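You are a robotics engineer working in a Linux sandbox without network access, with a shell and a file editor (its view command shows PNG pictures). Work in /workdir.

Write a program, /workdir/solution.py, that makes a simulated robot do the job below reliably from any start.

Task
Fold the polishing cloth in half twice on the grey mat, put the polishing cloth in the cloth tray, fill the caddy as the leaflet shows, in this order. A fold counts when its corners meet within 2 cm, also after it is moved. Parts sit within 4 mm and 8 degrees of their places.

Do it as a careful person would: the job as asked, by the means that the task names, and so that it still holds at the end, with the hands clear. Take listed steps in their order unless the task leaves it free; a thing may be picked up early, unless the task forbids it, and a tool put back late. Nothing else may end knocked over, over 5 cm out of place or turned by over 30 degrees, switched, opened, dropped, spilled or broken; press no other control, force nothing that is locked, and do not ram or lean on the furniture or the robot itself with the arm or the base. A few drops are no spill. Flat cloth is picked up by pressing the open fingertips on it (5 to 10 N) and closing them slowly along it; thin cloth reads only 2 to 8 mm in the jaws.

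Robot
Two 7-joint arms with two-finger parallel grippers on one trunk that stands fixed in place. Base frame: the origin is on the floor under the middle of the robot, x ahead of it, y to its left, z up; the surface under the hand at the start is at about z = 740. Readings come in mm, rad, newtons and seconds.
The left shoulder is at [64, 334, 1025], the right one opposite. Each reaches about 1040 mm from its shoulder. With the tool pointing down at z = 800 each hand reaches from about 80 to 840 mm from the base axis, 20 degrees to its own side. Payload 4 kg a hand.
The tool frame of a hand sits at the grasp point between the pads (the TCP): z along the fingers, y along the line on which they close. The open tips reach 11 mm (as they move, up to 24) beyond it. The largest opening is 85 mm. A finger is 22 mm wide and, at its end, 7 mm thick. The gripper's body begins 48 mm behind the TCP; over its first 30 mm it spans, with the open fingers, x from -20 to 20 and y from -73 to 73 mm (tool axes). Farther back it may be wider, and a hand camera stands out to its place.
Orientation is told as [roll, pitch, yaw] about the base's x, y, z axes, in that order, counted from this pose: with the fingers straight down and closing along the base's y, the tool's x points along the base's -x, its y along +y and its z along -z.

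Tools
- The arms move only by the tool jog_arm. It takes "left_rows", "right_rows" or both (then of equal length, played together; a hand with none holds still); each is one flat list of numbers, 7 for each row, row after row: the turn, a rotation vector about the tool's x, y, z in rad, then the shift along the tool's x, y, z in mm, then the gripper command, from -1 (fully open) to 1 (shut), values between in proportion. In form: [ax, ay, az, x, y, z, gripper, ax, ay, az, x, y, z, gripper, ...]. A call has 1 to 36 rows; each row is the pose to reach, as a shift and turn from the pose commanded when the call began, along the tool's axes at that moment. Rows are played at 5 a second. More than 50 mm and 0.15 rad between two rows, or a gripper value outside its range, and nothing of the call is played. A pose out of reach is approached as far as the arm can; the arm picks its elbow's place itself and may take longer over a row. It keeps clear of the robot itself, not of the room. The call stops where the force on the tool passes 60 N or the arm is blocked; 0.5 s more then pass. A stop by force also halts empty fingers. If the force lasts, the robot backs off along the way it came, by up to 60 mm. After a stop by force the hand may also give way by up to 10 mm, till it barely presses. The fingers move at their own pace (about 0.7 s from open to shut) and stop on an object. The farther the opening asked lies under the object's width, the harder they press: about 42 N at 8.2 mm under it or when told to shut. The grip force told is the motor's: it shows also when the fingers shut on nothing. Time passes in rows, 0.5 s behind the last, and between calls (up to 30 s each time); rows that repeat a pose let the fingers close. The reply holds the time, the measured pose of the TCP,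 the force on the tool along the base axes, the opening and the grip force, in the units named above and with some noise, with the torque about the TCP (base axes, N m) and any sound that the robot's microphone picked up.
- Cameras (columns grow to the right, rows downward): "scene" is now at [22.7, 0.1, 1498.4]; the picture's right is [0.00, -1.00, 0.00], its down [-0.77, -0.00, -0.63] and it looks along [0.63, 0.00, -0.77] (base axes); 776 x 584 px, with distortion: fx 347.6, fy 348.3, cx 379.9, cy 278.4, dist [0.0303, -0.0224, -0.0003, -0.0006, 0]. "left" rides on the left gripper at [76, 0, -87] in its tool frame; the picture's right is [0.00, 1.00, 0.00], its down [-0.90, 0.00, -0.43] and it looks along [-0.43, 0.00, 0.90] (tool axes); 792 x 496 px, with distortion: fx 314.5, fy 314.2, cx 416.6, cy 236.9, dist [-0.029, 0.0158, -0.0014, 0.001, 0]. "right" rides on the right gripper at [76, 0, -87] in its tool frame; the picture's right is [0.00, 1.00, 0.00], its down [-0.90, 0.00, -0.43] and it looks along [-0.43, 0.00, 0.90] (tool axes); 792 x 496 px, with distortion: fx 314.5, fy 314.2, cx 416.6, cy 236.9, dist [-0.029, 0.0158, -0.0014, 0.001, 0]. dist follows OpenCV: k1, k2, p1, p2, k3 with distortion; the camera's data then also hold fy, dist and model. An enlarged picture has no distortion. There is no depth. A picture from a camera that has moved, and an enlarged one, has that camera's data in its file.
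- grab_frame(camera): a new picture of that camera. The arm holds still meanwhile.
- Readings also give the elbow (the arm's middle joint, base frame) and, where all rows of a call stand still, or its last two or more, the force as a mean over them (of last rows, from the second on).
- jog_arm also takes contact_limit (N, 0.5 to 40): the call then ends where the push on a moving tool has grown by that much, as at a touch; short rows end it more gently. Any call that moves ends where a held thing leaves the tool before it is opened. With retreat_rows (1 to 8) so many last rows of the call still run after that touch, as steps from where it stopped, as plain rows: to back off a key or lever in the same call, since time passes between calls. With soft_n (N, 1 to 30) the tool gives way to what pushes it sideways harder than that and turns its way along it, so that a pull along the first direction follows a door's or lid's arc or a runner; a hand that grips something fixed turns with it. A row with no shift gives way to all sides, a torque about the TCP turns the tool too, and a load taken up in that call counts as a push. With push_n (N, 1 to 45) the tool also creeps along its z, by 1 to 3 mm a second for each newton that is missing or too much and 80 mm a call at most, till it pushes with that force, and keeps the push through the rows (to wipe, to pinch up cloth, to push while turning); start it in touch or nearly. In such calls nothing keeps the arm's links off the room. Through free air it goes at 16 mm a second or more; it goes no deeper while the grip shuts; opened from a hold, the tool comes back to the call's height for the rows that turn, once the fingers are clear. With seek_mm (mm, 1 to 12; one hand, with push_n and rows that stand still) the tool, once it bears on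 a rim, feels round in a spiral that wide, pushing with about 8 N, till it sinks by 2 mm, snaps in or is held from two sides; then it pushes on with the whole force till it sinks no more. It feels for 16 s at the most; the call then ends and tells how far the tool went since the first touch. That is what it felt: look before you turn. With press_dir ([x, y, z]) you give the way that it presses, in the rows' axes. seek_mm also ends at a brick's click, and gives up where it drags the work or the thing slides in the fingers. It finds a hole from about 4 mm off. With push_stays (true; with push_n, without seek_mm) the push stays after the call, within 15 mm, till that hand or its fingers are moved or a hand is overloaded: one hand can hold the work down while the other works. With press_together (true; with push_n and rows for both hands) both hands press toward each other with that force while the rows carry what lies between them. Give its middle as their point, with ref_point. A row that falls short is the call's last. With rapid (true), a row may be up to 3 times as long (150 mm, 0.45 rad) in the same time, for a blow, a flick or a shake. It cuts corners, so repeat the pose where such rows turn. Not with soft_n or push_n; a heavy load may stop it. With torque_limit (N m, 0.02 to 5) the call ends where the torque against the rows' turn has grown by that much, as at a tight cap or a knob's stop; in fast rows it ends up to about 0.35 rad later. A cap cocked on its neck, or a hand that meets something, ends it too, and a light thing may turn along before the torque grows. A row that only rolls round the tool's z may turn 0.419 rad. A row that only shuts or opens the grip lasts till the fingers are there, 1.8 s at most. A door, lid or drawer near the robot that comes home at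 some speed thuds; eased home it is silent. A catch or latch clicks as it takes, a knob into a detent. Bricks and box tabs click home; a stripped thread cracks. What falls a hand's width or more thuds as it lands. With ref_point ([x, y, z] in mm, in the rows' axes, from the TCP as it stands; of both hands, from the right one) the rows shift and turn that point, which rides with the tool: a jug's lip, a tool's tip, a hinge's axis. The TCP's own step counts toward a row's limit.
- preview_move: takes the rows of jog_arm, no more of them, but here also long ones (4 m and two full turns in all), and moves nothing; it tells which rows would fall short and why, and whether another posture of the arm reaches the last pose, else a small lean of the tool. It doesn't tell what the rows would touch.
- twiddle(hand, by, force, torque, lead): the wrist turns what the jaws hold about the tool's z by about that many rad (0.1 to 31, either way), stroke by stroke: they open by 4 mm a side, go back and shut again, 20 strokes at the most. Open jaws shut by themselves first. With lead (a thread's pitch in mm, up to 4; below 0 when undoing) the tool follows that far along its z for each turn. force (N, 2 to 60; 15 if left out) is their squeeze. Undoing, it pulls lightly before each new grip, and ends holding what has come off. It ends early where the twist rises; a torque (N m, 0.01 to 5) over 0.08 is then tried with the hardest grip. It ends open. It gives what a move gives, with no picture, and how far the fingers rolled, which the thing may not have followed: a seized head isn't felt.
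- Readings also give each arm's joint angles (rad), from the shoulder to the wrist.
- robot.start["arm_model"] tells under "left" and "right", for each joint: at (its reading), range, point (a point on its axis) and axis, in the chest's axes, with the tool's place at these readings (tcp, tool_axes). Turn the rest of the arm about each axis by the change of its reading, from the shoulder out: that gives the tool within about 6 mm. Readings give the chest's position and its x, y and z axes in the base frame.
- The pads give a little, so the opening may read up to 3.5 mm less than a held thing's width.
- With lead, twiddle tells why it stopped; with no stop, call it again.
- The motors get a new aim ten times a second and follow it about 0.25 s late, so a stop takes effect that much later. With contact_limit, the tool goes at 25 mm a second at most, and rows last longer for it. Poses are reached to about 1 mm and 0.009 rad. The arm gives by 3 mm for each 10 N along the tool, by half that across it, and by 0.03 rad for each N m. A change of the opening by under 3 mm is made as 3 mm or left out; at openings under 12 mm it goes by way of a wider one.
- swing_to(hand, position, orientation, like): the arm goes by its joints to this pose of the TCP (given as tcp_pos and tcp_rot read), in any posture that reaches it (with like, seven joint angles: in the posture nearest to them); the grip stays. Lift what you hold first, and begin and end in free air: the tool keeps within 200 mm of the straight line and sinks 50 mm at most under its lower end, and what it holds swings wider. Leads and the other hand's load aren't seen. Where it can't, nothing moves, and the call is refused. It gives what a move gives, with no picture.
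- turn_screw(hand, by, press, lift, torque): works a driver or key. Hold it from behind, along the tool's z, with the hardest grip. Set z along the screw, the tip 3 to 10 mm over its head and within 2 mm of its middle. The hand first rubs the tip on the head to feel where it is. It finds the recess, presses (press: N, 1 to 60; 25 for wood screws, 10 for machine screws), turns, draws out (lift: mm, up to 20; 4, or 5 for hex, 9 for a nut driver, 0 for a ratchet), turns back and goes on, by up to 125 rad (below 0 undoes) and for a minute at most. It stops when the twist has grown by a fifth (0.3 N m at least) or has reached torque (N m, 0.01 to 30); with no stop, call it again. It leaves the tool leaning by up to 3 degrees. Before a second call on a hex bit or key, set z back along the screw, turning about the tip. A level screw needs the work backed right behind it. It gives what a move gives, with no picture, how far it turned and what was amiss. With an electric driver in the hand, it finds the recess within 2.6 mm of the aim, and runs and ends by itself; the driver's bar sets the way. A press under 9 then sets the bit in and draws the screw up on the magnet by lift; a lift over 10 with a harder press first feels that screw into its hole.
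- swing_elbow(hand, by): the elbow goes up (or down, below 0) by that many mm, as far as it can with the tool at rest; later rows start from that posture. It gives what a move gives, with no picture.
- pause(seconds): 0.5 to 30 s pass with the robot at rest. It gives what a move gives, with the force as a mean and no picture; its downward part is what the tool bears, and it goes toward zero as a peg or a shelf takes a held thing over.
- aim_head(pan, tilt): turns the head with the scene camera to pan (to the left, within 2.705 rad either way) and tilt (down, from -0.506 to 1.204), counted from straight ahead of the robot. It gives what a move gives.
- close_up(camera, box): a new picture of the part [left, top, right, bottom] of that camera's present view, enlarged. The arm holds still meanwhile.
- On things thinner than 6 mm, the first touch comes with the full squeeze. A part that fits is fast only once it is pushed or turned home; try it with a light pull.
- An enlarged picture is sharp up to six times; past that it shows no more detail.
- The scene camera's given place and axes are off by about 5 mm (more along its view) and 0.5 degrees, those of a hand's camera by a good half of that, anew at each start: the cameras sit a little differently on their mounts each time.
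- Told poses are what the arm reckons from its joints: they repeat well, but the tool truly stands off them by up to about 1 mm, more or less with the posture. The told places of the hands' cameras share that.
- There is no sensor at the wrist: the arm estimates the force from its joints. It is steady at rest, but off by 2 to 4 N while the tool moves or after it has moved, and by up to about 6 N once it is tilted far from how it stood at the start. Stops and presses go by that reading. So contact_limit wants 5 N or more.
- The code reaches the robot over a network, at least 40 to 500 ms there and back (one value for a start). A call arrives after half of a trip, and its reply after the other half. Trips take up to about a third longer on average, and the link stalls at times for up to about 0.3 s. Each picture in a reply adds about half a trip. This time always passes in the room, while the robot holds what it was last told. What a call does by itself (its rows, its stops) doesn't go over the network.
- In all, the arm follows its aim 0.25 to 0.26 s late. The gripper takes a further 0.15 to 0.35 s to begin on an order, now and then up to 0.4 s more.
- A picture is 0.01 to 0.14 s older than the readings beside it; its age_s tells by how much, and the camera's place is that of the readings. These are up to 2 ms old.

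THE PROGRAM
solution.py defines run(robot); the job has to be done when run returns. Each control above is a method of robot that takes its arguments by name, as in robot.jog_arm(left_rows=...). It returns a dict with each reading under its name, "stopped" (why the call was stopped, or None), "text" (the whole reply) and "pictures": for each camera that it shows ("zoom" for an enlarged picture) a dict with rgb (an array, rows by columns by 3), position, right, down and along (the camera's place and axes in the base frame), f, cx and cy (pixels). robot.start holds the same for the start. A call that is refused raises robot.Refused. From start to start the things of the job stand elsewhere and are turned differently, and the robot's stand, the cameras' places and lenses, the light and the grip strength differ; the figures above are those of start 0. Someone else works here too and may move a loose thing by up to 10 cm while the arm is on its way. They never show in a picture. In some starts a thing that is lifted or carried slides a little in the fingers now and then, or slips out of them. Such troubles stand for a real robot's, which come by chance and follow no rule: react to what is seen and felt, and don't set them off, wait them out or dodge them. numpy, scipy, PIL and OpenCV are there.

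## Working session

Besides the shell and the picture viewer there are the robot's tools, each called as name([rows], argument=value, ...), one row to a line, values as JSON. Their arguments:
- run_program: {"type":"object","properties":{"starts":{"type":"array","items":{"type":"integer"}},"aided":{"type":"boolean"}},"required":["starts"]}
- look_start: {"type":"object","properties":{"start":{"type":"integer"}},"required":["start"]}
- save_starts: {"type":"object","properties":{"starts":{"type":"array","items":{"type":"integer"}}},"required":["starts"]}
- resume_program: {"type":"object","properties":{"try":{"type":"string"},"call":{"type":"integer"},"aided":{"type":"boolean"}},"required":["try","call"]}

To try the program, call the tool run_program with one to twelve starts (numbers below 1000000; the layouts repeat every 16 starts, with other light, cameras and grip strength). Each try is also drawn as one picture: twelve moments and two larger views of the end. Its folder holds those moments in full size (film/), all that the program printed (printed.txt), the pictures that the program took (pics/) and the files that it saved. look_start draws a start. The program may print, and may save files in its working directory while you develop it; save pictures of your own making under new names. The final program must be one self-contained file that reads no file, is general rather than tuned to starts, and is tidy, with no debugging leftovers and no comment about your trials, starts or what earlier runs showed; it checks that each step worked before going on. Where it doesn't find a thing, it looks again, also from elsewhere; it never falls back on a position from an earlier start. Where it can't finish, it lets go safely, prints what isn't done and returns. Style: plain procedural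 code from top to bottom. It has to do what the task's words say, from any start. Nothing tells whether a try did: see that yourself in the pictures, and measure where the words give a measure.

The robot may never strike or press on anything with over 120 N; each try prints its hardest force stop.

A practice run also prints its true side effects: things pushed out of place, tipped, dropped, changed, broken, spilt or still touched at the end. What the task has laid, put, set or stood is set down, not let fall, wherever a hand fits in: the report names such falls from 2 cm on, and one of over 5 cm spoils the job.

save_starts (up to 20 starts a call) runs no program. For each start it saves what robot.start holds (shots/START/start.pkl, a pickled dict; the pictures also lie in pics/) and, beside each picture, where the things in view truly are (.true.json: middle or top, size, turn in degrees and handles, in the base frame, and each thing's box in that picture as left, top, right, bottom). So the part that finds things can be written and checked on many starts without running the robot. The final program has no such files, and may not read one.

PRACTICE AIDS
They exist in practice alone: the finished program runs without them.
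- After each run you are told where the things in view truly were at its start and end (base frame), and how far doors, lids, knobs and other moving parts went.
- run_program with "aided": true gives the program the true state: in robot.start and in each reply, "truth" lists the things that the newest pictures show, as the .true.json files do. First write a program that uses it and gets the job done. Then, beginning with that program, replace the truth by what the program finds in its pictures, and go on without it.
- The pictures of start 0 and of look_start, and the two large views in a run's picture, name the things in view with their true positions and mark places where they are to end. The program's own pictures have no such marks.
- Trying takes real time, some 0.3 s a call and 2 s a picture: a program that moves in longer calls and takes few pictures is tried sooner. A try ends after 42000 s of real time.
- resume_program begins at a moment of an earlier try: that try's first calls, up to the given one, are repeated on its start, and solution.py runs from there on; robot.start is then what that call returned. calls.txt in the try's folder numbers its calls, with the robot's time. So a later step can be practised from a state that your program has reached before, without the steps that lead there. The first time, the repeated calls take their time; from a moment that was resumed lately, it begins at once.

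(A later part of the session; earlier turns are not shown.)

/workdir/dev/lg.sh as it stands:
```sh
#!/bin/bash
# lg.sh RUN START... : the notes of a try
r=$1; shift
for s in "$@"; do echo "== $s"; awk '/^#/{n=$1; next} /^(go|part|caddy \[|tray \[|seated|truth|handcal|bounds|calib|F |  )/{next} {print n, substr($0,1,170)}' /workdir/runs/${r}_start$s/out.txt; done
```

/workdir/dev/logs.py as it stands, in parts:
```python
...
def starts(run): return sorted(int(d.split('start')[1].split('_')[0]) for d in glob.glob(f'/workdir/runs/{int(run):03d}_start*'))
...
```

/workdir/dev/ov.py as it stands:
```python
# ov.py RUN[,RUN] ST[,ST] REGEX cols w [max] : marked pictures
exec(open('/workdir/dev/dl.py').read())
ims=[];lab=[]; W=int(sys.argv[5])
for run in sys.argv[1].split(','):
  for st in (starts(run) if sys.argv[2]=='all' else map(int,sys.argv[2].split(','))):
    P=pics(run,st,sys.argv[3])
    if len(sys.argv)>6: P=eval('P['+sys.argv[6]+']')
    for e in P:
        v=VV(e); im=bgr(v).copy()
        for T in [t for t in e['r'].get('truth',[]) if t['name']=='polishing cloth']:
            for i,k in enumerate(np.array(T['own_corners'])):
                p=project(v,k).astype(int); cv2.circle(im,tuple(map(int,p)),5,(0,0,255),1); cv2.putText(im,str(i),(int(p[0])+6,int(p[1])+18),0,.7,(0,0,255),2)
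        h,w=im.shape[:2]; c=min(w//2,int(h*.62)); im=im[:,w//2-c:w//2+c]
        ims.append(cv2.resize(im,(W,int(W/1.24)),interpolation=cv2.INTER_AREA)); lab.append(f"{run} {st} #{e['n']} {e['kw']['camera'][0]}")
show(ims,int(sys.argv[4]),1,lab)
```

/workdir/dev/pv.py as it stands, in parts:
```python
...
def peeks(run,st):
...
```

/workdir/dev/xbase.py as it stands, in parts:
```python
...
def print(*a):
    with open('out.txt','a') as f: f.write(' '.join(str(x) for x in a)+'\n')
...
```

View /workdir/view/a.png

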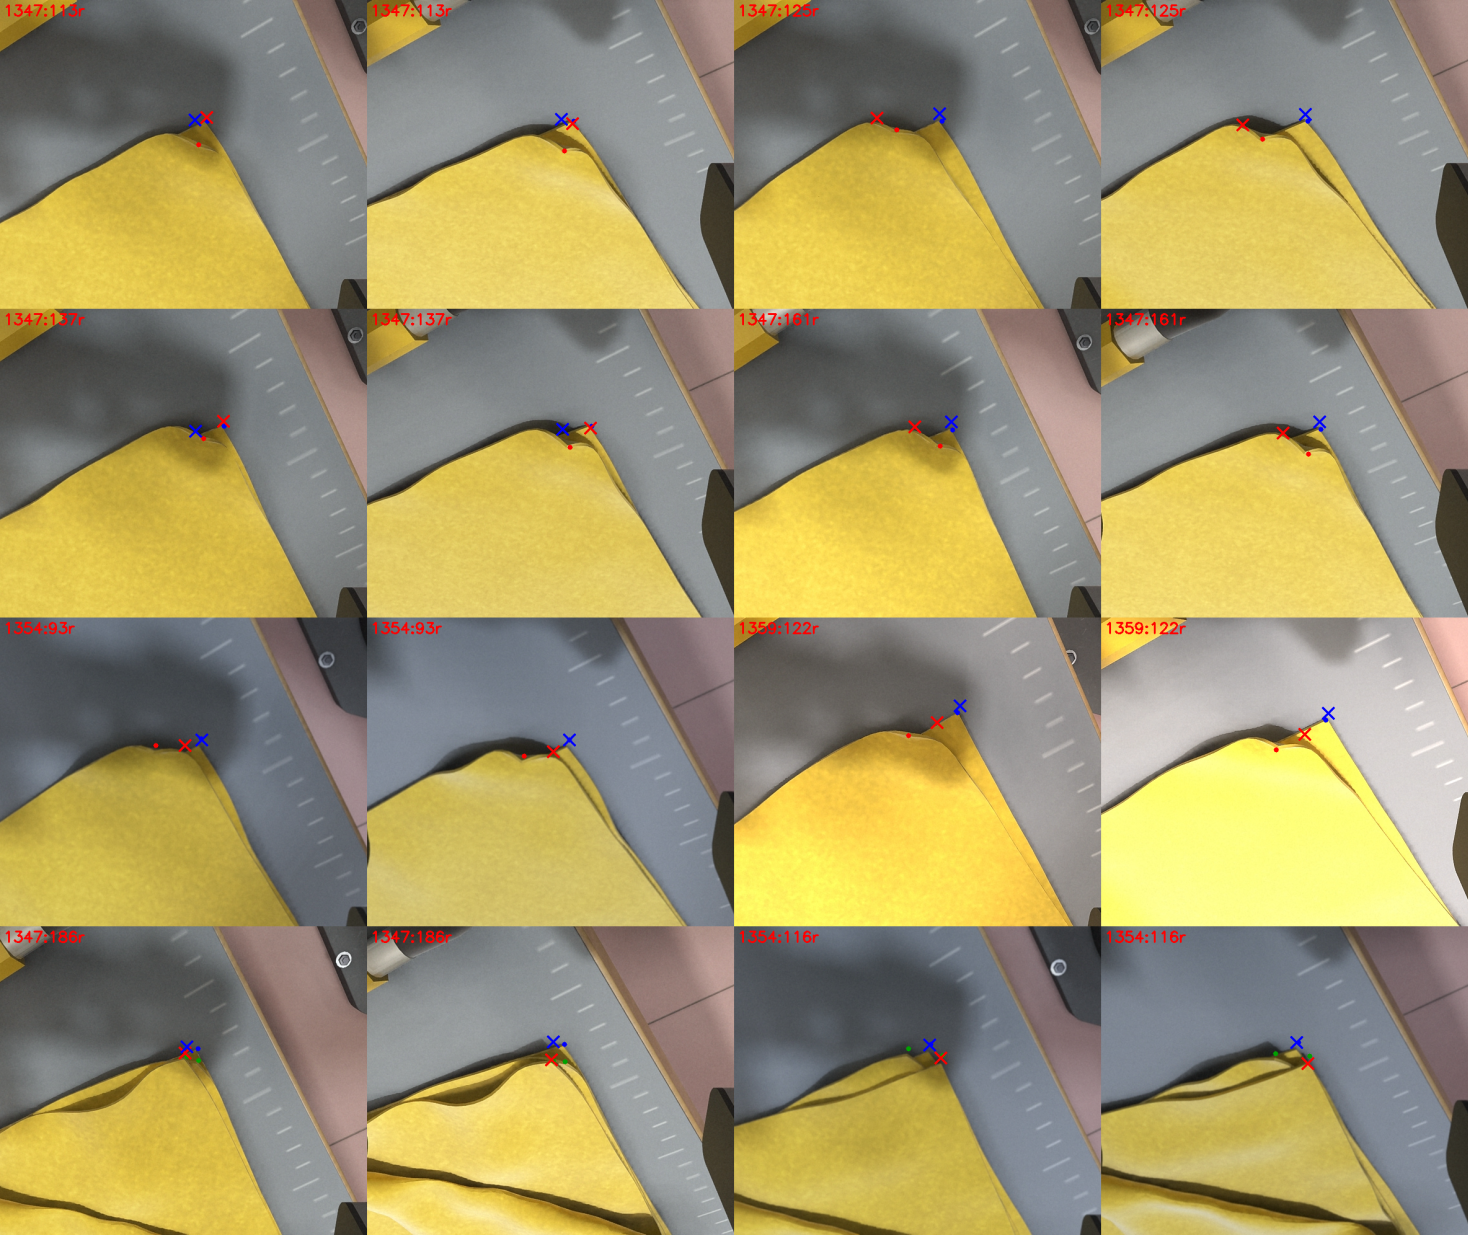

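```bash
cd /workdir; for r in 024 025 026 027; do for d in runs/${r}_start*; do awk -v d=${d#runs/} '/^V /{v=$2" "$3} /^W 2/{w=w" "$3} /^K/&&w!=""&&!p{print d, v, "W" w, substr($0,1,110); w=""}' $d/out.txt; done; done 2>/dev/null | head -40; awk '/^#16[3-9]|^#17[0-9]|^F |^W /' runs/028_start1347/out.txt | tail -45 | grep -A3 -E '^#1(6[3-9]|7[0-4])' | cut -c1-200
```

```text
024_start961  W 4.50 3.20 K laid2 [[16,-115,27],[12,-150,14],[7,-160,1],[23,-113,24]] 36 -0.20 -0.20
025_start961  W 3.20 2.80 K laid2 [[27,-157,29],[6,-161,13],[2,-167,1],[124,-37,21]] 32 1.00 1.50
026_start1056  W 3.10 3.60 K peek [[17,-160,8],[4,-159,8],[-5,-157,1],[22,-128,19]] 36.00 44
026_start1057  W 4.80 5.60 K peek [[9,-152,1],[22,-151,13],[21,-144,10],[36,-159,2]] 24.00 28
026_start1058  W 12.50 11.50 K peek [[6,-150,8],[-4,-159,9],[-8,-158,1],[48,-57,8]] 27.00 116
026_start1060  W 3.30 3.90 K peek [[20,-184,1],[-6,-163,10],[-10,-160,1],[5,-177,17]] 23.00 38
026_start1064  W 12.40 10.00 K peek [[9,-141,13],[-3,-156,10],[-11,-158,1],[15,-130,23]] 27.00 44
026_start1066  W 11.70 4.80 K peek [[4,-169,10],[-3,-173,7],[-0,-172,1],[6,-165,11]] 19.00 14
026_start1067  W 7.10 4.30 K peek [[7,-171,12],[0,-173,8],[-2,-168,1],[7,-164,14]] 22.00 16
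026_start1069  W 11.30 7.70 K peek [[10,-181,11],[1,-157,9],[-2,-160,1],[26,-159,22]] 22.00 35
026_start1070  W 6.40 7.20 K peek [[9,-151,13],[3,-157,7],[-1,-154,1],[8,-131,22]] 30.00 32
026_start1071  W 11.20 4.00 K peek [[10,-159,15],[-6,-156,6],[-5,-162,3],[39,-129,34]] 34.00 63
027_start1171 68 39 W 3.60 3.20 K peek [[-2,-156,14],[-6,-153,7],[-3,-160,1],[-7,-135,12]] 27.00 28
027_start1193 60 42 W 3.50 10.20 K peek [[3,-160,20],[8,-166,3],[11,-172,1],[4,-164,24]] 26.00 25
027_start1224 60 39 W 7.20 4.70 K peek [[-5,-155,7],[-13,-149,9],[-12,-155,1],[-9,-146,10]] 23.00 13
027_start1275 68 42 W 2.70 12.50 K peek [[-15,-142,13],[-9,-160,9],[-12,-161,1],[118,-44,14]] 37.00 175
027_start1293 60 39 W 6.50 4.30 K peek [[-0,-157,9],[1,-166,7],[3,-167,1],[-0,-123,7]] 40.00 45
027_start1310 68 39 W 9.80 2.30 K peek [[44,-127,17],[35,-168,5],[36,-166,6],[31,-147,9]] 37.00 44
027_start1327 60 42 W 6.80 6.80 K peek [[-2,-158,10],[-5,-159,8],[-10,-161,2],[-9,-145,15]] 24.00 21
027_start1334 68 42 W 4.80 4.50 K peek [[6,-165,19],[2,-161,5],[1,-159,1],[-2,-155,21]] 34.00 21
#163 [284 1631] close cloth_outline<fold_again<fold_cloth scene
#164 [287 1639] jog_a sweep<pinch<fold_again |l [583.2,105.6,785.3] F[-1,0,1] w54.4 e[363,218,1295] j1.14 
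#165 [288 1650] jog_a sweep<pinch<fold_again |l [583.5,105.1,761.9] F[-2,1,7] w54.4 e[371,214,1283] j1.13 
F 6.60
#166 [291 1675] jog_a sweep<pinch<fold_again |l [582.9,81.3,765.4] F[-1,4,9] w4.8 e[368,200,1281] j1.16 
W 2 4.80
#167 [292 1699] jog_a carry<fold_again<fold_cloth |l [589.5,97.9,771.2] F[-2,-1,2] w4.4 e[445,430,1161] j0.94 
#168 [296 1738] jog_a sweep<pinch<fold_again |r [508.6,110.9,785.8] F[0,0,0] w54.1 e[266,-46,1257] j1.07 
#169 [298 1761] jog_a sweep<pinch<fold_again |r [508.8,111.1,762.9] F[-1,0,5] w54.4 e[271,-41,1246] j1.13 
F 4.80
#170 [300 1797] jog_a sweep<pinch<fold_again |r [506.6,87.3,766.2] F[-2,1,7] w10.9 e[269,-51,1261] j1.18 
W 2 10.90
#171 [304 1842] jog_a carry<fold_again<fold_cloth |l [564.9,-144.5,777.3] F[-1,0,0] w4.1 e[394,189,1238] j1.15 |r [487.8,-151.2,778.3] F[0,0,0] w11.2 e[332,-362,1344] j0.44 
#172 [305 1858] jog_a fold_again<fold_cloth<succeeds |l [564.7,-144.1,779.6] F[-1,0,0] w25.8 e[393,189,1239] j1.16 |r [487.4,-151.5,781.5] F[-1,-1,-1] w25.8 e[330,-361,1346] j0.44 
#173 [306 1878] jog_a fold_again<fold_cloth<succeeds |l [563.4,-178.7,775.0] F[0,1,0] w25.8 e[390,162,1225] j1.12 |r [484.9,-185.6,776.4] F[-1,1,0] w25.8 e[329,-395,1342] j0.41 
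#174 [308 1898] jog_a fold_again<fold_cloth<succeeds |l [561.5,-167.0,809.8] F[0,0,1] w25.8 e[379,175,1250] j1.19 |r [484.3,-197.5,811.6] F[0,-1,0] w25.8 e[280,-300,1382] j0.48 
#175 [309 1900] jog_a fold_again<fold_cloth<succeeds |l [561.6,-150.5,833.7] F[-1,1,1] w25.8 e[372,189,1269] j1.24 |r [484.5,-197.4,835.7] F[0,-1,-1] w25.8 e[253,-253,1391] j0.56 
#176 [312 1908] jog_a step_aside<fold_again<fold_cloth |l [472.2,276.2,929.4] F[1,0,1] w29.9 e[215,313,1416] j0.74 
#177 [313 1911] jog_a pat<fold_again<fold_cloth |r [495.4,-150.4,795.7] F[-1,1,1] w0.0 e[309,-224,1347] j0.78 
```

```bash
cd /workdir; python3 dev/ov.py 028 1347,1354,1359,1344,1358,1345,1346,1348 'cloth_outline<fold_again|cloth_outline<folded_outline' 4 370 ':2'; ls runs/028_start1347/film | head -20; cat runs/028_start1347/calls.txt | sed -n '163,176p' | cut -c1-100
```

```text
00_0s.png
01_25s.png
02_56s.png
03_83s.png
04_109s.png
05_141s.png
06_196s.png
07_245s.png
08_304s.png
09_377s.png
10_472s.png
11_574s.png
163 283.6 s close_up
164 286.6 s jog_arm
165 288.4 s jog_arm
166 290.7 s jog_arm
167 292.5 s jog_arm
168 295.7 s jog_arm
169 297.6 s jog_arm
170 300.3 s jog_arm
171 303.9 s jog_arm
172 304.9 s jog_arm
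173 306.1 s jog_arm
174 308.2 s jog_arm
175 309.2 s jog_arm
176 312.2 s jog_arm
```

View /workdir/view/a.png

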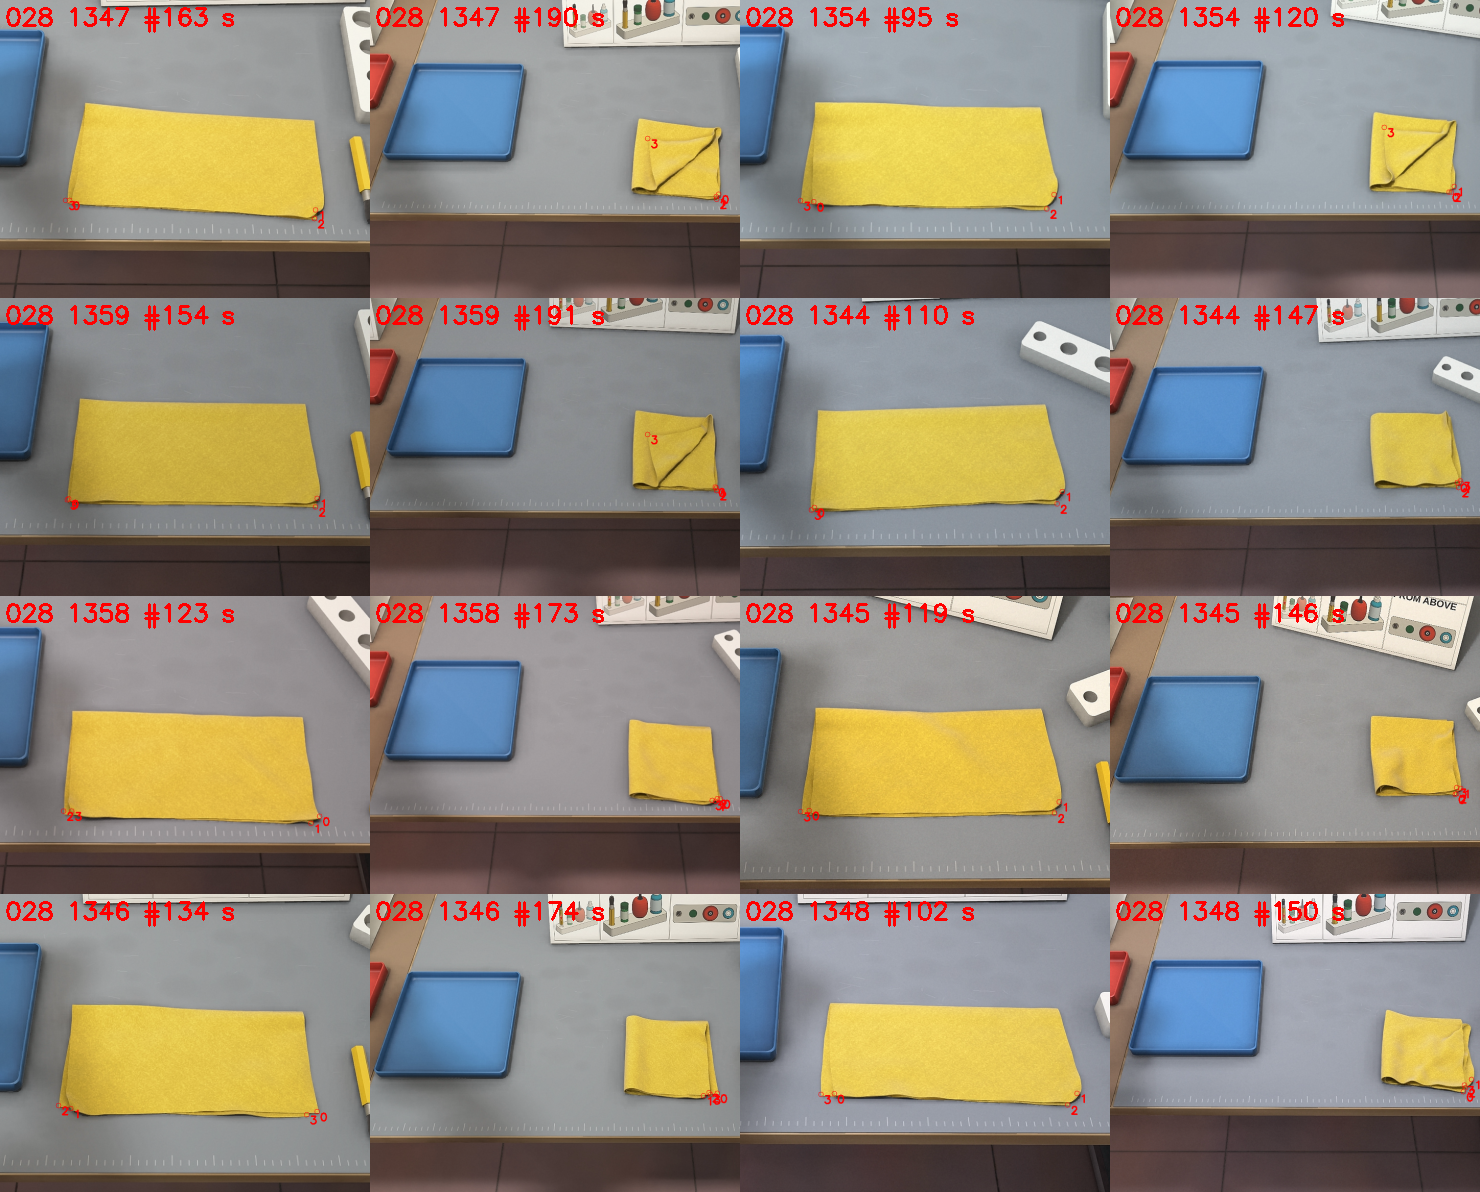

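```bash
cd /workdir; cat > dev/st.py <<'EOF'
# st.py RUN : corner offsets through the stages (x,y rel. to L0; L2 rel. to L3 after fold 1)
import sys; a=sys.argv[1:]; sys.argv=sys.argv[:1]
exec(open('/workdir/dev/pv.py').read())
f=lambda v:'%3d,%3d'%tuple(np.round(v[:2]))
for run in a:
  for st in starts(run):
    S=[s for s in peeks(run,st) if s['k'] is not None]; groups=[]
    for s in S:
        stage=1 if s['layers']==2 else 2 if s['hand']=='right' else 3
        if not groups or groups[-1][0]!=stage: groups.append((stage,[]))
        groups[-1][1].append(s)
    for stage,G in groups:
        if stage==1:
            l=[s for s in G if s['side']==1]; r=[s for s in G if s['side']==-1]; L=(r[-1]['want'][1],r[-1]['want'][0],l[-1]['want'][0],l[-1]['want'][1])
            print(st,'1:',len(l),*[f"l {f(k[L[2]]-k[L[3]])} z{k[L[2]][2]-740:.0f} r {f(k[L[1]]-k[L[0]])} z{k[L[1]][2]-740:.0f} skew {(k[L[3]]-k[L[0]])[0]:.0f} |" for k in (l[0]['k'],l[-1]['k'])])
        else:
            print('    ',f'{stage}:',len(G),*[' '.join(f'{f(k[i]-k[L[0]])},{(k[i]-k[L[0]])[2]:2.0f} ' for i in L[1:])+f'={cdist(k,k).max():3.0f} |' for k in (G[0]['k'],G[-1]['k'])], 'err',f(G[-1]['top']-G[-1]['k'][L[3]]),'mem',f(G[-1]['corner']-G[-1]['k'][L[0]]))
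EOF
python3 dev/st.py 028; grep -h '^W 1' runs/02[678]_start*/out.txt | tr ' ' '\n' | grep '\.' | awk '{h[int($1)]++} END{for(i=0;i<14;i++)printf "%d:%d ",i,h[i]; print ""}'
```

```text
1344 1: 3 l -18,-22 z5 r  19,-15 z10 skew -11 | l   0, -4 z7 r  12, -6 z11 skew -8 |
     2: 2  10,  0,10   11,  3, 7   16, -1,13 = 21 |   4, -4, 6    6,  3, 7    6, -1,12 = 13 | err   0,  0 mem   3, -2
     3: 4   5,  3, 5    6, 17, 5    8, 19, 9 = 22 |   4,  2, 6    5, 14, 5    4,  8,12 = 16 | err   1,  0 mem   0,  1
1345 1: 2 l  -8,-22 z8 r  17, -8 z10 skew -2 | l  -1,-12 z7 r  10, -5 z11 skew 2 |
     2: 1   6, -7, 7   -2,  3, 3    5,  1,13 = 14 |   6, -7, 7   -2,  3, 3    5,  1,13 = 14 | err  -4, -1 mem   2, -1
     3: 2   7, -3, 7    4,  1, 6   10,  9,14 = 19 |   4, -6, 6   -2, -2, 4   -1,  4,15 = 16 | err   1,  2 mem  -2,  0
1346 1: 2 l  14,-15 z3 r -14, -2 z1 skew 11 | l  -4,-16 z1 r   4,-13 z2 skew 11 |
     2: 2   3,-12, 1   -5, 16,10   -1,  7,12 = 30 |   3,-12, 1   -6, 15, 9   -2,  5,12 = 30 | err  -3, -1 mem  -3, -1
     3: 2   0, -5, 2  -14, 28, 8  -18, 27,11 = 38 |   0, -5, 2   -2, 21, 9    2,  4, 9 = 27 | err  -1, -2 mem   0, -6
1347 1: 6 l -19,-19 z6 r  11, -6 z6 skew -6 | l  -1, -6 z3 r   6,  0 z12 skew 21 |
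     2: 1   1,  2, 8    4, -2,10  119,116,11 =167 |   1,  2, 8    4, -2,10  119,116,11 =167 | err -115,-120 mem   0, -3
     3: 3   3,  0, 8    6, -6,11  117,132,14 =177 |  -2,  4, 8   -2,  1,11  118,136,13 =181 | err -121,-137 mem  -2, -1
1348 1: 2 l  -3,-19 z9 r  17,-13 z11 skew 9 | l  -3,-17 z7 r  11,-11 z11 skew 14 |
     2: 3  11, -9,10   -8,  6, 3   -3, 15,17 = 29 |  11,-10,10   -9,  6, 2   -4,  7,15 = 27 | err   2, -8 mem   1, -2
     3: 4  12,  1,10  -15, 29, 0   -9, 31,14 = 40 |  10, -2, 9  -11, 20, 0   -3, 10,13 = 32 | err  -1, -1 mem  -2, -1
1349 1: 7 l -31, 12 z2 r  11, 17 z11 skew 18 | l   6,-15 z6 r   1,-10 z8 skew 28 |
     2: 2  -4, -1, 1  -10, 15,17    7, -6,16 = 27 |  -4,  1, 0  -12, 17,16    2, -6,15 = 27 | err   2, -1 mem   2, -7
     3: 2  -2, -1, 1  -12, 11,17    5,  4,14 = 24 |  -2, -1, 1  -13, 11,16    0,  3,14 = 23 | err   0, -1 mem  -3, -2
1352 1: 2 l -15,-22 z13 r  22,-12 z11 skew 6 | l  -3, -7 z10 r   9,  1 z12 skew 8 |
     2: 2   3, -1, 6   -2,  8, 6   -1, 12,10 = 16 |   3, -1, 6   -2,  3, 6   -1,  5,12 = 13 | err  -2,  2 mem   0,  1
     3: 4   4,  2, 5   -3, 30, 4    4, 35, 8 = 36 |   3,  2, 6   -3, 16, 3   -1, 10, 9 = 17 | err  -1, -1 mem  -1, -1
1354 1: 2 l  -5,-23 z9 r  17,-10 z11 skew 9 | l  -5,-18 z9 r  14, -9 z12 skew 11 |
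     2: 1   7, -5, 8   -2,  5, 4  128,113,13 =171 |   7, -5, 8   -2,  5, 4  128,113,13 =171 | err -130,-109 mem   0,  1
     3: 2   8, -3, 7    9, -1, 8  126,137,15 =187 |   4,  1, 7    2,  4, 7  126,139,15 =188 | err -125,-136 mem  -1,  0
1355 1: 3 l  -8,-13 z1 r   8, -4 z11 skew -13 | l  -4,-12 z2 r  13, -6 z11 skew -12 |
     2: 2   6, -5, 7    6,  2, 7   12,  2,16 = 20 |   6, -5, 7    5,  1, 7    7, -4,16 = 18 | err   1,  1 mem   6, -5
     3: 2   7, -3, 7    9, -4,10   15, -5,17 = 23 |   1, -3, 5   -4, -2, 7   -4,  0,16 = 16 | err   1,  0 mem  -1, -2
1357 1: 3 l -12,-42 z1 r  -9,-12 z16 skew 9 | l   0,-10 z3 r   0, -7 z7 skew 8 |
     2: 2  -3,  0, 5    8, 10,12    4, 12,13 = 18 |  -3, -4, 4    8,  4,11    4,  5,13 = 15 | err  -1,  1 mem   1,  1
     3: 6  -2,  2, 6   12, 24,11    7, 26,11 = 29 |  -2,  2, 6   12, 23,10    7, 25,11 = 28 | err  -1, -1 mem  -2,  0
1358 1: 2 l  18,-10 z3 r   5, -8 z11 skew 10 | l  -1,-11 z3 r   4, -9 z12 skew 13 |
     2: 3   2, -7, 8    4, 22,12   -4, 15,22 = 29 |   2, -7, 6   -4, 10,12   -2,  1,14 = 19 | err   0,  0 mem   0,  0
     3: 3   0, -4, 9   -5, 11,14  -11, 21,12 = 27 |   6, -8, 5    2, -3,12    0, -1,14 = 14 | err   0, -2 mem   0, -3
1359 1: 4 l -13,-17 z11 r  18, -4 z11 skew 2 | l  -1, -3 z7 r   7, -1 z11 skew 6 |
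     2: 2   1,  3, 7    4,  4, 8  108,118,13 =160 |   1,  2, 7    3,  4, 8  108,119,12 =161 | err -109,-120 mem   3, -3
     3: 2   4,  1, 7    7, -1, 7  110,118, 6 =161 |   4,  2, 7    6,  0, 8  112,120, 6 =164 | err -108,-122 mem  -1,  0
0:8 1:49 2:95 3:24 4:8 5:1 6:5 7:7 8:5 9:2 10:1 11:2 12:0 13:0 
```

```bash
cd /workdir; dev/lg.sh 028 1357 | grep -v -E ' (P |rub|survey|plan|took|down|grip|errors)' | cut -c1-140 | head -90
```

```text
== 1357
#41 origin [403,-121,740] 347.94
#46 W 1 2.50
#50 W 1 8.00
#52 taut 112.72 143.45 [-0.5, -3.4, -0.8] [0.0, 0.4, -0.5]
#55 edge [55,60,0] [4,-8,0] [28,12,115]
#58 tip right [15,-20,0] [0.91,0.42,0] 8.58
#61 W 1 2.90
#63 taut 215.92 334.01 [-1.2, -6.8, -0.5] [0.5, 2.9, -0.1]
#66 edge [182,111,0] [327,-186,0] [4,34,8]
#69 tip left [183,112,0] [0.95,-0.33,0] 4.01
#72 W 1 8.00
#74 taut 269.22 318.19 [-0.3, -4.8, 0.0] [1.0, 2.3, -0.3]
#77 edge [198,187,0] [90,-16,0] [13,10,43]
#80 tip right [91,-19,0] [0.93,0.37,0] 10.40
#83 W 1 0.00
#87 W 1 1.50
#89 taut 209.98 282.60 [-0.8, -3.9, 0.1] [1.1, 0.7, -0.6]
#92 edge [199,134,0] [122,-19,0] [13,11,72]
#95 tip left [180,122,0] [0.9,-0.44,0] 13.09
#98 W 1 1.50
#100 taut 256.50 286.79 [-0.7, -4.4, -0.1] [-0.2, 1.2, -0.2]
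#103 edge [-14,146,0] [-8,-161,0] [5.98,3.95,3.97]
#103 edge [-14,146,0] [-8,-161,0] [5.98,3.95,3.97]
#103 edge [-14,146,0] [-8,-161,0] [5.98,3.95,3.97]
#103 K flat [[-11,148,1],[-9,-160,1],[262,-141,63],[263,138,52]] 64.00 406.70
#136 K once [[0,151,1],[-8,-163,1],[-8,-170,7],[0,141,3]] 19.00 321.20
#138 depth 146.91
#141 W 2 6.10
#145 W 2 5.10
#161 error [0,-10,0]
#171 error [-0.46,-3.04,0]
#171 K twice [[-5,-157,14],[-9,-162,1],[-12,-166,5],[-1,-158,12]] 24.00 15.30
#175 square [159,172] 375.47 216.25
#178 W 3 6.50
#185 square [172,176] -17.68 -42.62
#189 error [-6,-23,0]
#199 error [-6,-22,0]
#209 error [-7,-22,0]
#219 error [-6,-22,0]
#229 error [-7,-21,0]
#239 error [-6,-22,0]
#245 FAILED fold_cloth the corners of the second fold won't meet
#254 origin [403,-121,740] 347.94
#260 W 1 6.50
#261 FAILED fold_cloth the cloth slipped
#272 origin [403,-121,740] 347.94
#278 W 1 2.10
#285 W 1 9.70
#287 taut 251.24 298.70 [-1.1, -4.8, 0.8] [1.4, 1.2, -0.6]
#290 edge [155,206,0] [41,-63,0] [12,5,11]
#295 edge [164,206,0] [44,-65,0] [16,9,9]
#298 W 1 4.80 1.50
#300 taut 256.66 271.20 [-1.1, -3.9, -3.0] [0.6, -0.3, -0.6]
#303 edge [17,181,0] [-4,-123,0] [148,3,5]
#306 tip left [-6,-95,0] [0.97,0.23,0] 4.08
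#309 W 1 2.50
#311 taut 229.81 265.14 [-1.0, -6.7, 0.0] [0.6, 1.2, -1.2]
#314 edge [35,162,0] [25,-136,0] [3,16,8]
#319 edge [34,162,0] [24,-135,0] [3,16,9]
#321 FAILED fold_cloth a finger met something on its way to the cloth
#344 FAILED make_room there is no place to put the dust blower
#371 FAILED make_room there is no place to put the dust blower
#376 FAILED make_room there is no place to put the dust blower
#376 FAILED attempt there is no place to put the dust blower
#381 FAILED make_room there is no place to put the dust blower
#386 FAILED make_room there is no place to put the dust blower
#391 FAILED make_room there is no place to put the dust blower
#396 FAILED make_room there is no place to put the dust blower
#396 FAILED fold_cloth there is no place to put the dust blower
#401 FAILED make_room there is no place to put the dust blower
#406 FAILED make_room there is no place to put the dust blower
#411 FAILED make_room there is no place to put the dust blower
#411 FAILED attempt there is no place to put the dust blower
#416 FAILED make_room there is no place to put the dust blower
#421 FAILED make_room there is no place to put the dust blower
#426 FAILED make_room there is no place to put the dust blower
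#431 FAILED make_room there is no place to put the dust blower
#431 FAILED fold_cloth there is no place to put the dust blower
#436 FAILED make_room there is no place to put the dust blower
#441 FAILED make_room there is no place to put the dust blower
#468 FAILED make_room there is no place to put the dust blower
#468 FAILED attempt there is no place to put the dust blower
#473 FAILED make_room there is no place to put the dust blower
#478 FAILED make_room there is no place to put the dust blower
#483 FAILED make_room there is no place to put the dust blower
#488 FAILED make_room there is no place to put the dust blower
#488 FAILED fold_cloth there is no place to put the dust blower
#493 FAILED make_room there is no place to put the dust blower
#498 FAILED make_room there is no place to put the dust blower
```

```bash
cd /workdir; python3 dev/ov.py 028 1357 'cloth_outline<(folded|take_any|trail|lay_out<spread|spread)|peek<match_top_corner<put' 5 296 '-22:'; grep -E '^#(19[0-5]|25[5-9]|26[0-3]|27[3-9]|28[0-2]) ' runs/028_start1357/out.txt | cut -c1-170; grep -A1 '^#189' runs/028_start1357/out.txt | cut -c1-200;  grep '^rub' runs/028_start1357/out.txt | tail -3
```

```text
#190 [363 2709] jog_a rub<match_top_corner<put_in_tray |l [516.1,168.9,806.4] F[0,-1,-1] w0.0 e[333,286,1342] j0.84 
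#191 [366 2726] jog_a rub<match_top_corner<put_in_tray |l [509.9,145.4,774.9] F[0,-1,0] w0.0 e[347,264,1325] j0.83 
#192 [367 2734] jog_a rub<match_top_corner<put_in_tray |l [509.9,145.6,836.1] F[1,-1,2] w0.0 e[317,279,1354] j0.87 
#193 [369 2738] jog_a pat<match_top_corner<put_in_tray |l [516.1,152.4,801.4] F[0,-1,0] w0.0 e[337,277,1337] j0.86 
#194 [372 2746] jog_a pat<match_top_corner<put_in_tray |l [492.2,127.5,772.6] F[0,-2,0] w0.0 e[341,253,1328] j0.79 
#195 [373 2753] jog_a pat<match_top_corner<put_in_tray |l [491.8,127.6,826.6] F[0,-1,0] w0.0 e[312,265,1355] j0.83 
#255 [459 3136] jog_a go<travel<park |r [214.6,-319.5,999.1] F[2,0,1] w30.0 e[-79,-344,1422] j0.25 
#256 [459 3137] close cloth_outline<take_any_tip<spread scene
#257 [463 3147] jog_a step_aside<take_any_tip<spread |l [422.7,179.7,929.9] F[0,-2,0] w30.0 e[202,312,1421] j0.68 |r [422.7,-419.7,931.1] F[1,0,0] w30.0 e[180,-345,1428] 
#258 [467 3155] jog_a sweep<pinch<take_any_tip |l [495.2,133.0,789.5] F[0,0,0] w44.1 e[297,182,1339] j0.65 
#259 [469 3171] jog_a sweep<pinch<take_any_tip |l [497.3,133.0,768.4] F[0,0,7] w44.5 e[308,176,1328] j0.66 
#260 [471 3202] jog_a sweep<pinch<take_any_tip |l [512.2,142.3,771.6] F[-4,-3,11] w6.5 e[317,184,1325] j0.69 
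#261 [472 3221] jog_a carry<take_any_tip<spread |l [511.9,143.4,882.3] F[-2,-1,0] w0.0 e[260,206,1373] j0.65 stopped in row 3 (left hand): the held thing left the tool; t
#262 [477 3239] jog_a succeeds<free_hands<succeeds |l [521.2,142.5,798.6] F[-1,-2,0] w0.0 e[305,185,1335] j0.70 
#263 [479 3244] jog_a release<free_hands<succeeds |l [520.8,142.8,801.1] F[0,-2,1] w23.9 e[304,186,1336] j0.70 
#273 [501 3319] jog_a go<travel<park |r [214.9,-321.1,999.5] F[2,-1,1] w30.0 e[-78,-345,1422] j0.26 
#274 [501 3321] close cloth_outline<take_any_tip<spread scene
#275 [505 3331] jog_a step_aside<take_any_tip<spread |l [423.3,180.4,929.3] F[0,-2,0] w30.0 e[202,311,1420] j0.68 |r [423.3,-420.6,929.5] F[1,0,0] w30.0 e[183,-344,1427] 
#276 [507 3339] jog_a sweep<pinch<take_any_tip |l [634.5,131.6,791.0] F[-1,-1,2] w44.1 e[390,232,1266] j1.02 
#277 [509 3359] jog_a sweep<pinch<take_any_tip |l [634.0,131.1,768.5] F[-2,-1,8] w44.5 e[397,228,1255] j1.06 
#278 [511 3401] jog_a sweep<pinch<take_any_tip |l [623.3,147.6,770.9] F[0,-3,9] w2.1 e[391,239,1269] j1.11 
#279 [513 3432] jog_a carry<take_any_tip<spread |l [623.5,147.7,879.5] F[-1,-2,1] w2.1 e[357,251,1312] j0.86 
#280 [515 3450] jog_a step_aside<trail<take_any_tip |r [423.2,-421.6,929.8] F[1,0,0] w30.0 e[183,-345,1427] j0.61 
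#281 [522 3522] jog_a carry<trail<take_any_tip |l [630.7,62.8,812.6] F[-1,-3,1] w2.1 e[391,321,1285] j1.07 
#282 [522 3526] close cloth_outline<trail<take_any_tip scene
#189 [361 2704] close peek<match_top_corner<put_in_tray left
P l 4 [91,267,17] [83,242] err [-1.06,-1.09,1] [-2.06,-0.09] mem [0.94,3.41] rel [[7,26,11],[0,0,0],[-2,2,6],[12,24,11]] [0, 1] 29
rub left [112,287,4] [-6,-22,0]
rub left [113,287,4] [-7,-21,0]
rub left [112,287,4] [-6,-22,0]
```

View /workdir/view/a.png

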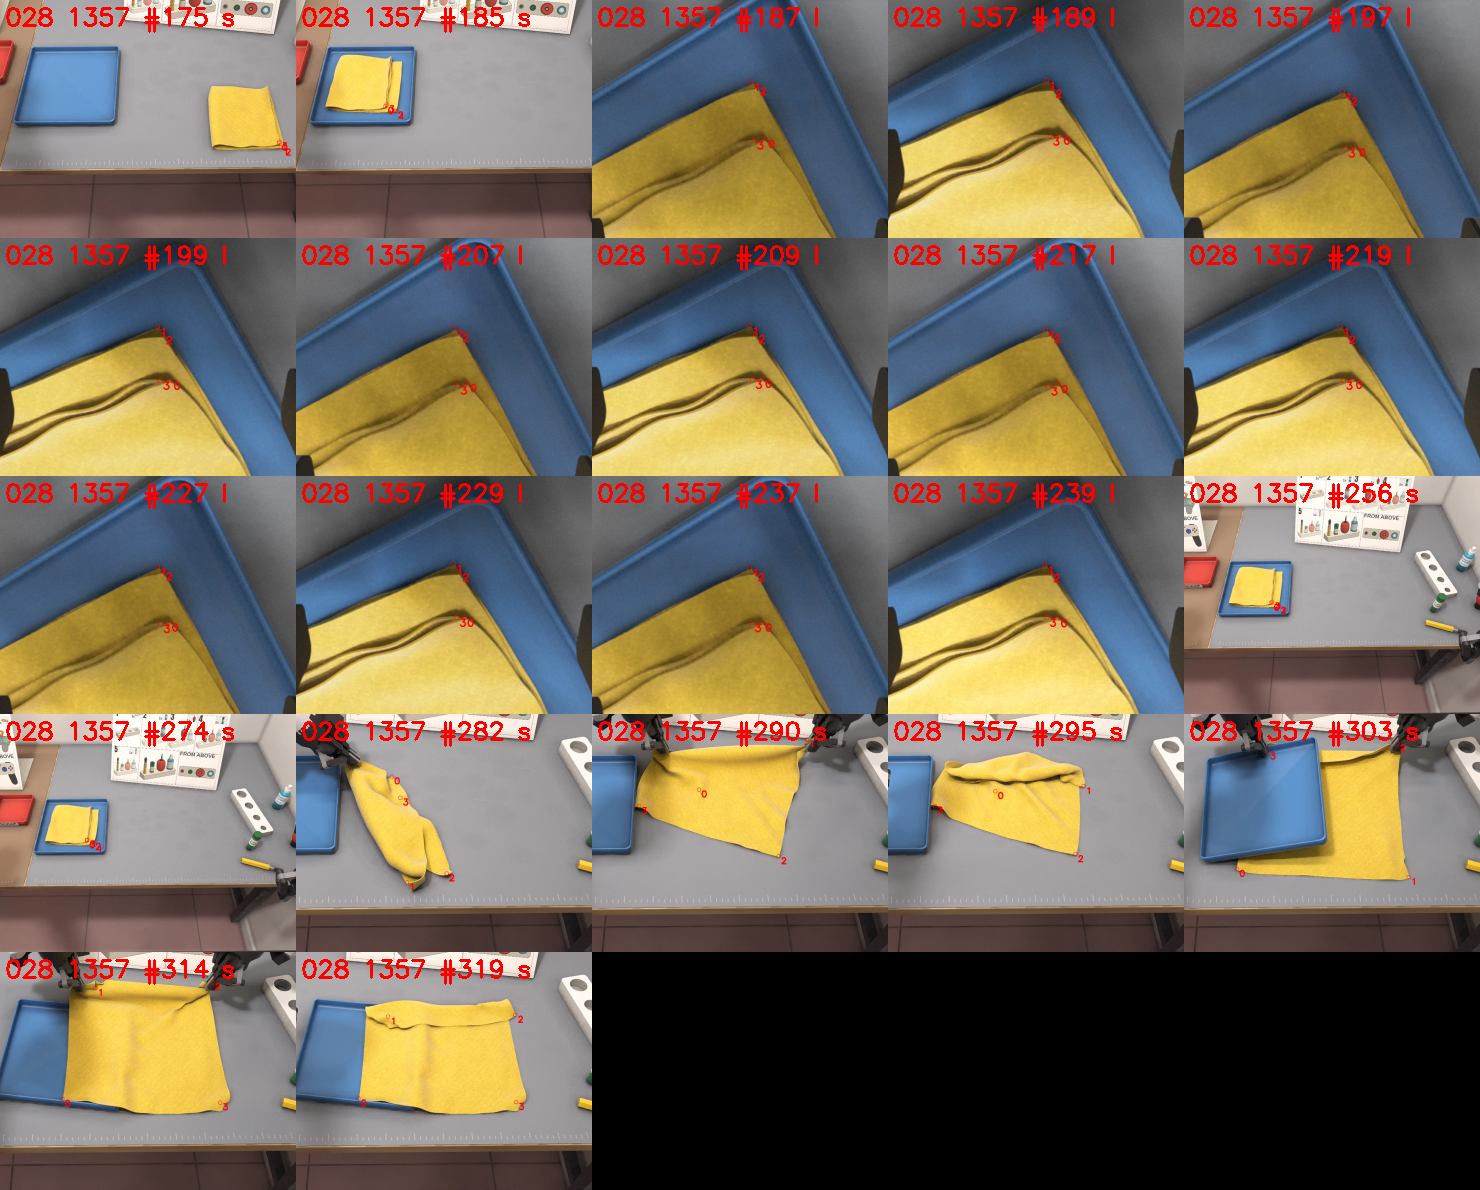

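```bash
cd /workdir; for r in 026 027; do for d in runs/${r}_start*; do awk -v d=${d#runs/} '/^V /{v=$2" "$3" "$4} /^F /{f=$2} /^K peek/{if(w!=""){print d,v,"F",ff,"W",w,"|",last,"|",pin,"|",$3; w=""} last=$3} /^K pinched/{pin=$3} /^W 3/{w=$3; ff=f}' $d/out.txt; done; done 2>/dev/null; echo; for d in runs/028_start*; do awk -v d=${d#runs/} '/^F /{f=$2} /^W [23]/{printf "W%s %s F %s; ", $2,$3,f} END{print d}' $d/out.txt; done; for d in runs/028_start13{44,48,52,58}; do awk '/^#/{l=$4} /^F /&&l~/^rub/{printf "%s:%s/%s ", substr(l,11,5),$2,$3} END{print ""}' $d/out.txt; done; cat dev/r*.py 2>/dev/null | head -30; ls dev
```

```text
026_start1056  F 3.50 W 11.50 | [[17,-169,8],[4,-159,9],[-5,-157,1],[8,-163,16]] |  | [[112,242,15],[92,242,13],[85,237,5],[106,256,17]]
026_start1057  F 2.90 W 6.00 | [[9,-153,1],[22,-153,12],[21,-151,12],[36,-159,2]] |  | [[32,254,6],[48,253,20],[42,263,12],[55,243,6]]
026_start1060  F 5.60 W 4.80 | [[9,-172,6],[-7,-163,10],[-10,-160,1],[-1,-169,15]] |  | [[94,243,13],[74,254,14],[69,249,5],[92,257,17]]
026_start1064  F 5.20 W 3.20 | [[-7,-164,15],[-8,-170,10],[-17,-168,1],[-9,-160,25]] |  | [[44,243,19],[38,232,14],[30,230,5],[40,260,24]]
026_start1066  F 7.50 W 10.30 | [[-0,-170,11],[-3,-173,8],[-0,-172,1],[-5,-168,14]] |  | [[101,237,15],[98,225,13],[95,217,7],[102,249,14]]
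026_start1067  F 1.10 W 9.20 | [[4,-172,11],[0,-173,8],[-2,-168,1],[1,-166,14]] |  | [[119,228,21],[115,219,18],[110,211,17],[117,242,15]]
026_start1069  F 5.40 W 10.30 | [[-0,-182,6],[-1,-159,3],[-2,-160,1],[7,-158,25]] |  | [[99,240,17],[96,259,10],[94,252,5],[109,266,30]]
026_start1070  F 5.60 W 6.00 | [[11,-160,14],[4,-158,8],[-1,-154,1],[7,-151,16]] |  | [[86,259,17],[78,258,11],[73,263,5],[86,269,17]]
026_start1071  F 3.30 W 10.80 | [[-13,-180,2],[-8,-158,2],[-5,-162,1],[-5,-162,28]] |  | [[105,212,24],[95,222,9],[93,219,6],[118,254,32]]
027_start1171 68 39 28 F 5.80 W 3.60 | [[2,-177,9],[-2,-167,7],[-3,-160,1],[-3,-164,11]] | [[1,-177,10],[-3,-167,7],[-3,-161,1],[-3,-163,12]] | [[84,261,16],[79,268,11],[77,274,5],[86,278,15]]
027_start1193 60 42 34 F 6.60 W 10.90 | [[5,-166,20],[8,-166,3],[11,-172,1],[8,-172,23]] | [[5,-165,20],[8,-166,3],[11,-172,1],[9,-170,22]] | [[72,260,29],[73,253,13],[71,247,8],[75,259,29]]
027_start1224 60 39 28 F 6.00 W 9.40 | [[-7,-156,6],[-14,-149,8],[-12,-155,1],[-10,-154,9]] | [[-7,-156,6],[-14,-149,9],[-12,-155,1],[-9,-149,9]] | [[32,251,14],[26,255,13],[25,251,5],[26,273,14]]
027_start1293 60 39 34 F 4.70 W 11.10 | [[3,-169,8],[1,-166,8],[3,-167,1],[2,-166,10]] | [[5,-172,8],[2,-169,8],[4,-169,1],[4,-168,10]] | [[99,242,14],[93,245,12],[92,245,5],[96,261,14]]
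027_start1310 68 39 22 F 7.60 W 12.10 | [[30,-171,12],[33,-169,2],[35,-170,3],[26,-173,11]] | [[30,-170,12],[33,-169,2],[35,-170,3],[26,-172,11]] | [[92,293,21],[95,270,7],[96,271,8],[84,275,21]]
027_start1327 60 42 28 F 5.50 W 3.00 | [[-2,-165,8],[-5,-160,8],[-10,-161,2],[-8,-159,15]] | [[-6,-159,10],[-5,-160,8],[-10,-161,2],[-11,-147,14]] | [[59,284,12],[59,271,12],[55,266,7],[61,299,16]]
027_start1334 68 42 34 F 2.00 W 8.30 | [[4,-167,10],[-4,-161,9],[1,-159,1],[-2,-162,16]] | [[8,-175,10],[0,-169,9],[3,-165,1],[4,-171,16]] | [[61,249,18],[48,254,13],[47,255,5],[55,264,18]]

W2 4.90 F 3.70; W2 9.50 F 4.60; W3 3.00 F 5.60; 028_start1344
W2 3.10 F 6.00; W2 4.30 F 5.10; W3 5.90 F 5.20; 028_start1345
W2 10.90 F 3.20; W2 3.10 F 4.30; W3 7.50 F 3.00; 028_start1346
W2 4.80 F 6.60; W2 10.90 F 4.80; W3 7.10 F 7.50; 028_start1347
W2 3.30 F 7.50; W2 3.70 F 5.80; W3 3.30 F 7.20; 028_start1348
W2 3.20 F 6.80; W2 3.20 F 4.70; W2 3.60 F 6.00; W2 3.60 F 10.20; W3 2.70 F 7.70; 028_start1349
W2 6.40 F 5.30; W2 5.30 F 3.70; W3 2.80 F 7.00; 028_start1352
W2 8.30 F 4.10; W2 11.50 F 3.80; W3 4.80 F 6.30; 028_start1354
W2 3.70 F 6.10; W2 4.10 F 4.40; W3 5.40 F 3.80; 028_start1355
W2 6.10 F 3.80; W2 5.10 F 7.50; W3 6.50 F 4.60; 028_start1357
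W2 12.10 F 5.50; W2 11.70 F 4.50; W3 10.80 F 8.30; 028_start1358
W2 5.20 F 8.00; W2 10.70 F 4.70; W3 4.40 F 6.00; 028_start1359






def restore(robot, run, st, n):
    d = f'/workdir/runs/{run}_start{st}/'; L = []
    with open(d + 'log.pkl', 'rb') as f:
        while len(L) < n: L.append(pickle.load(f))
    S = pickle.load(open('/workdir/shots/5/start.pkl', 'rb')); now = robot.start
    if 'left_tcp_pos' not in now: now = [e['r'] for e in L if 'left_tcp_pos' in e['r']][-1]
    for e in L:
        for t in e['r'].get('truth') or []: TRUTH.setdefault('_', 0); TRUTH[t['name']] = t
    if 'state' in L[-1]: state.update(pickle.loads(L[-1]['state']))
    else:
        txt = open(d + 'out.txt').read(); F, W = map(float, re.search(r'calib .* (\S+) (\S+)\n', txt).groups())
        state.update(front=F, wall=W, origin=vec(*eval(re.search(r'origin (\S+)', txt).group(1))), parts={}, seated=set(), tried=[], held=None, pinching={},
                     fix=[e['fix'] for e in L if 'fix' in e][-1], tray=vec(*eval(re.search(r'calib (\S+)', txt).group(1))[0]), arms=S['arm_model']); state['tray turn'] = 0.
    state.update(robot=robot, now=S, cameras={})
    for hand in HANDS:
        view, (p, R) = view_of(S['pictures'][hand]), pose(hand)
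        state['cameras'][hand] = dict(view, place=R.T @ (view['place'] - p), axes=view['axes'] @ R)
    state['cameras']['scene'] = view_of(robot.grab_frame(camera='scene')['pictures']['scene'])
    state['now'] = now; state['aim'] = {h: pose(h) for h in HANDS}; state['gap'] = {}
    for h in HANDS: state['gap'][h] = (1 - [e['kw'][h + '_rows'][-1] for e in L if h + '_rows' in e['kw']][-1]) * OPEN / 2
def K(tag):
    look('scene', level(true_corners().mean(0), 745) + 30 * X, 60 + np.ptp(true_corners()[:, 1]) / 2.6); k = true_corners()
    note('K', tag, k - state['origin'], round(TRUTH['polishing cloth']['top_z'] - 740), *[round(state['now'][h + '_wrist_force'][2], 1) for h in HANDS]); return k
import sys,glob,pickle,numpy as np,cv2
sys.path.insert(0,'/workdir/dev')
from cam import project; from montage import montage
# rows.py RUN starts(comma) scale sel
ims=[];lab=[];sel=eval(sys.argv[4])
build.sh
cam.py
crop.py
ctx.sh
cz.py
cz2.py
dl.py
dmg.py
e1.py
e2.py
e3.py
e4.py
e5.py
e6.py
e7.py
e8.py
ed.py
fake.py
g1.py
g2.py
h1.py
h2.py
h3.py
h4.py
i1.py
i2.py
i3.py
i4.py
j1.py
j2.py
kin.py
last.sh
lc.py
lg.sh
logs.py
maps.py
montage.py
ob.py
ov.py
p1.py
p2.py
p3.py
p4.py
p5.py
p6.py
p7.py
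pk.py
pk_026.pkl
pk_027.pkl
pk_make.py
pv.py
q1.py
q10.py
q11.py
q12.py
q13.py
q14.py
q15.py
q16.py
q17.py
q18.py
q2.py
q20.py
q3.py
q4.py
q5.py
q6.py
q7.py
q8.py
q9.py
res.py
rows.py
showlog.py
sp.py
src_ctx10
src_ctx11
st.py
truth.py
undef.py
v1.py
var.py
x.sh
xbase.py
xh.py
```

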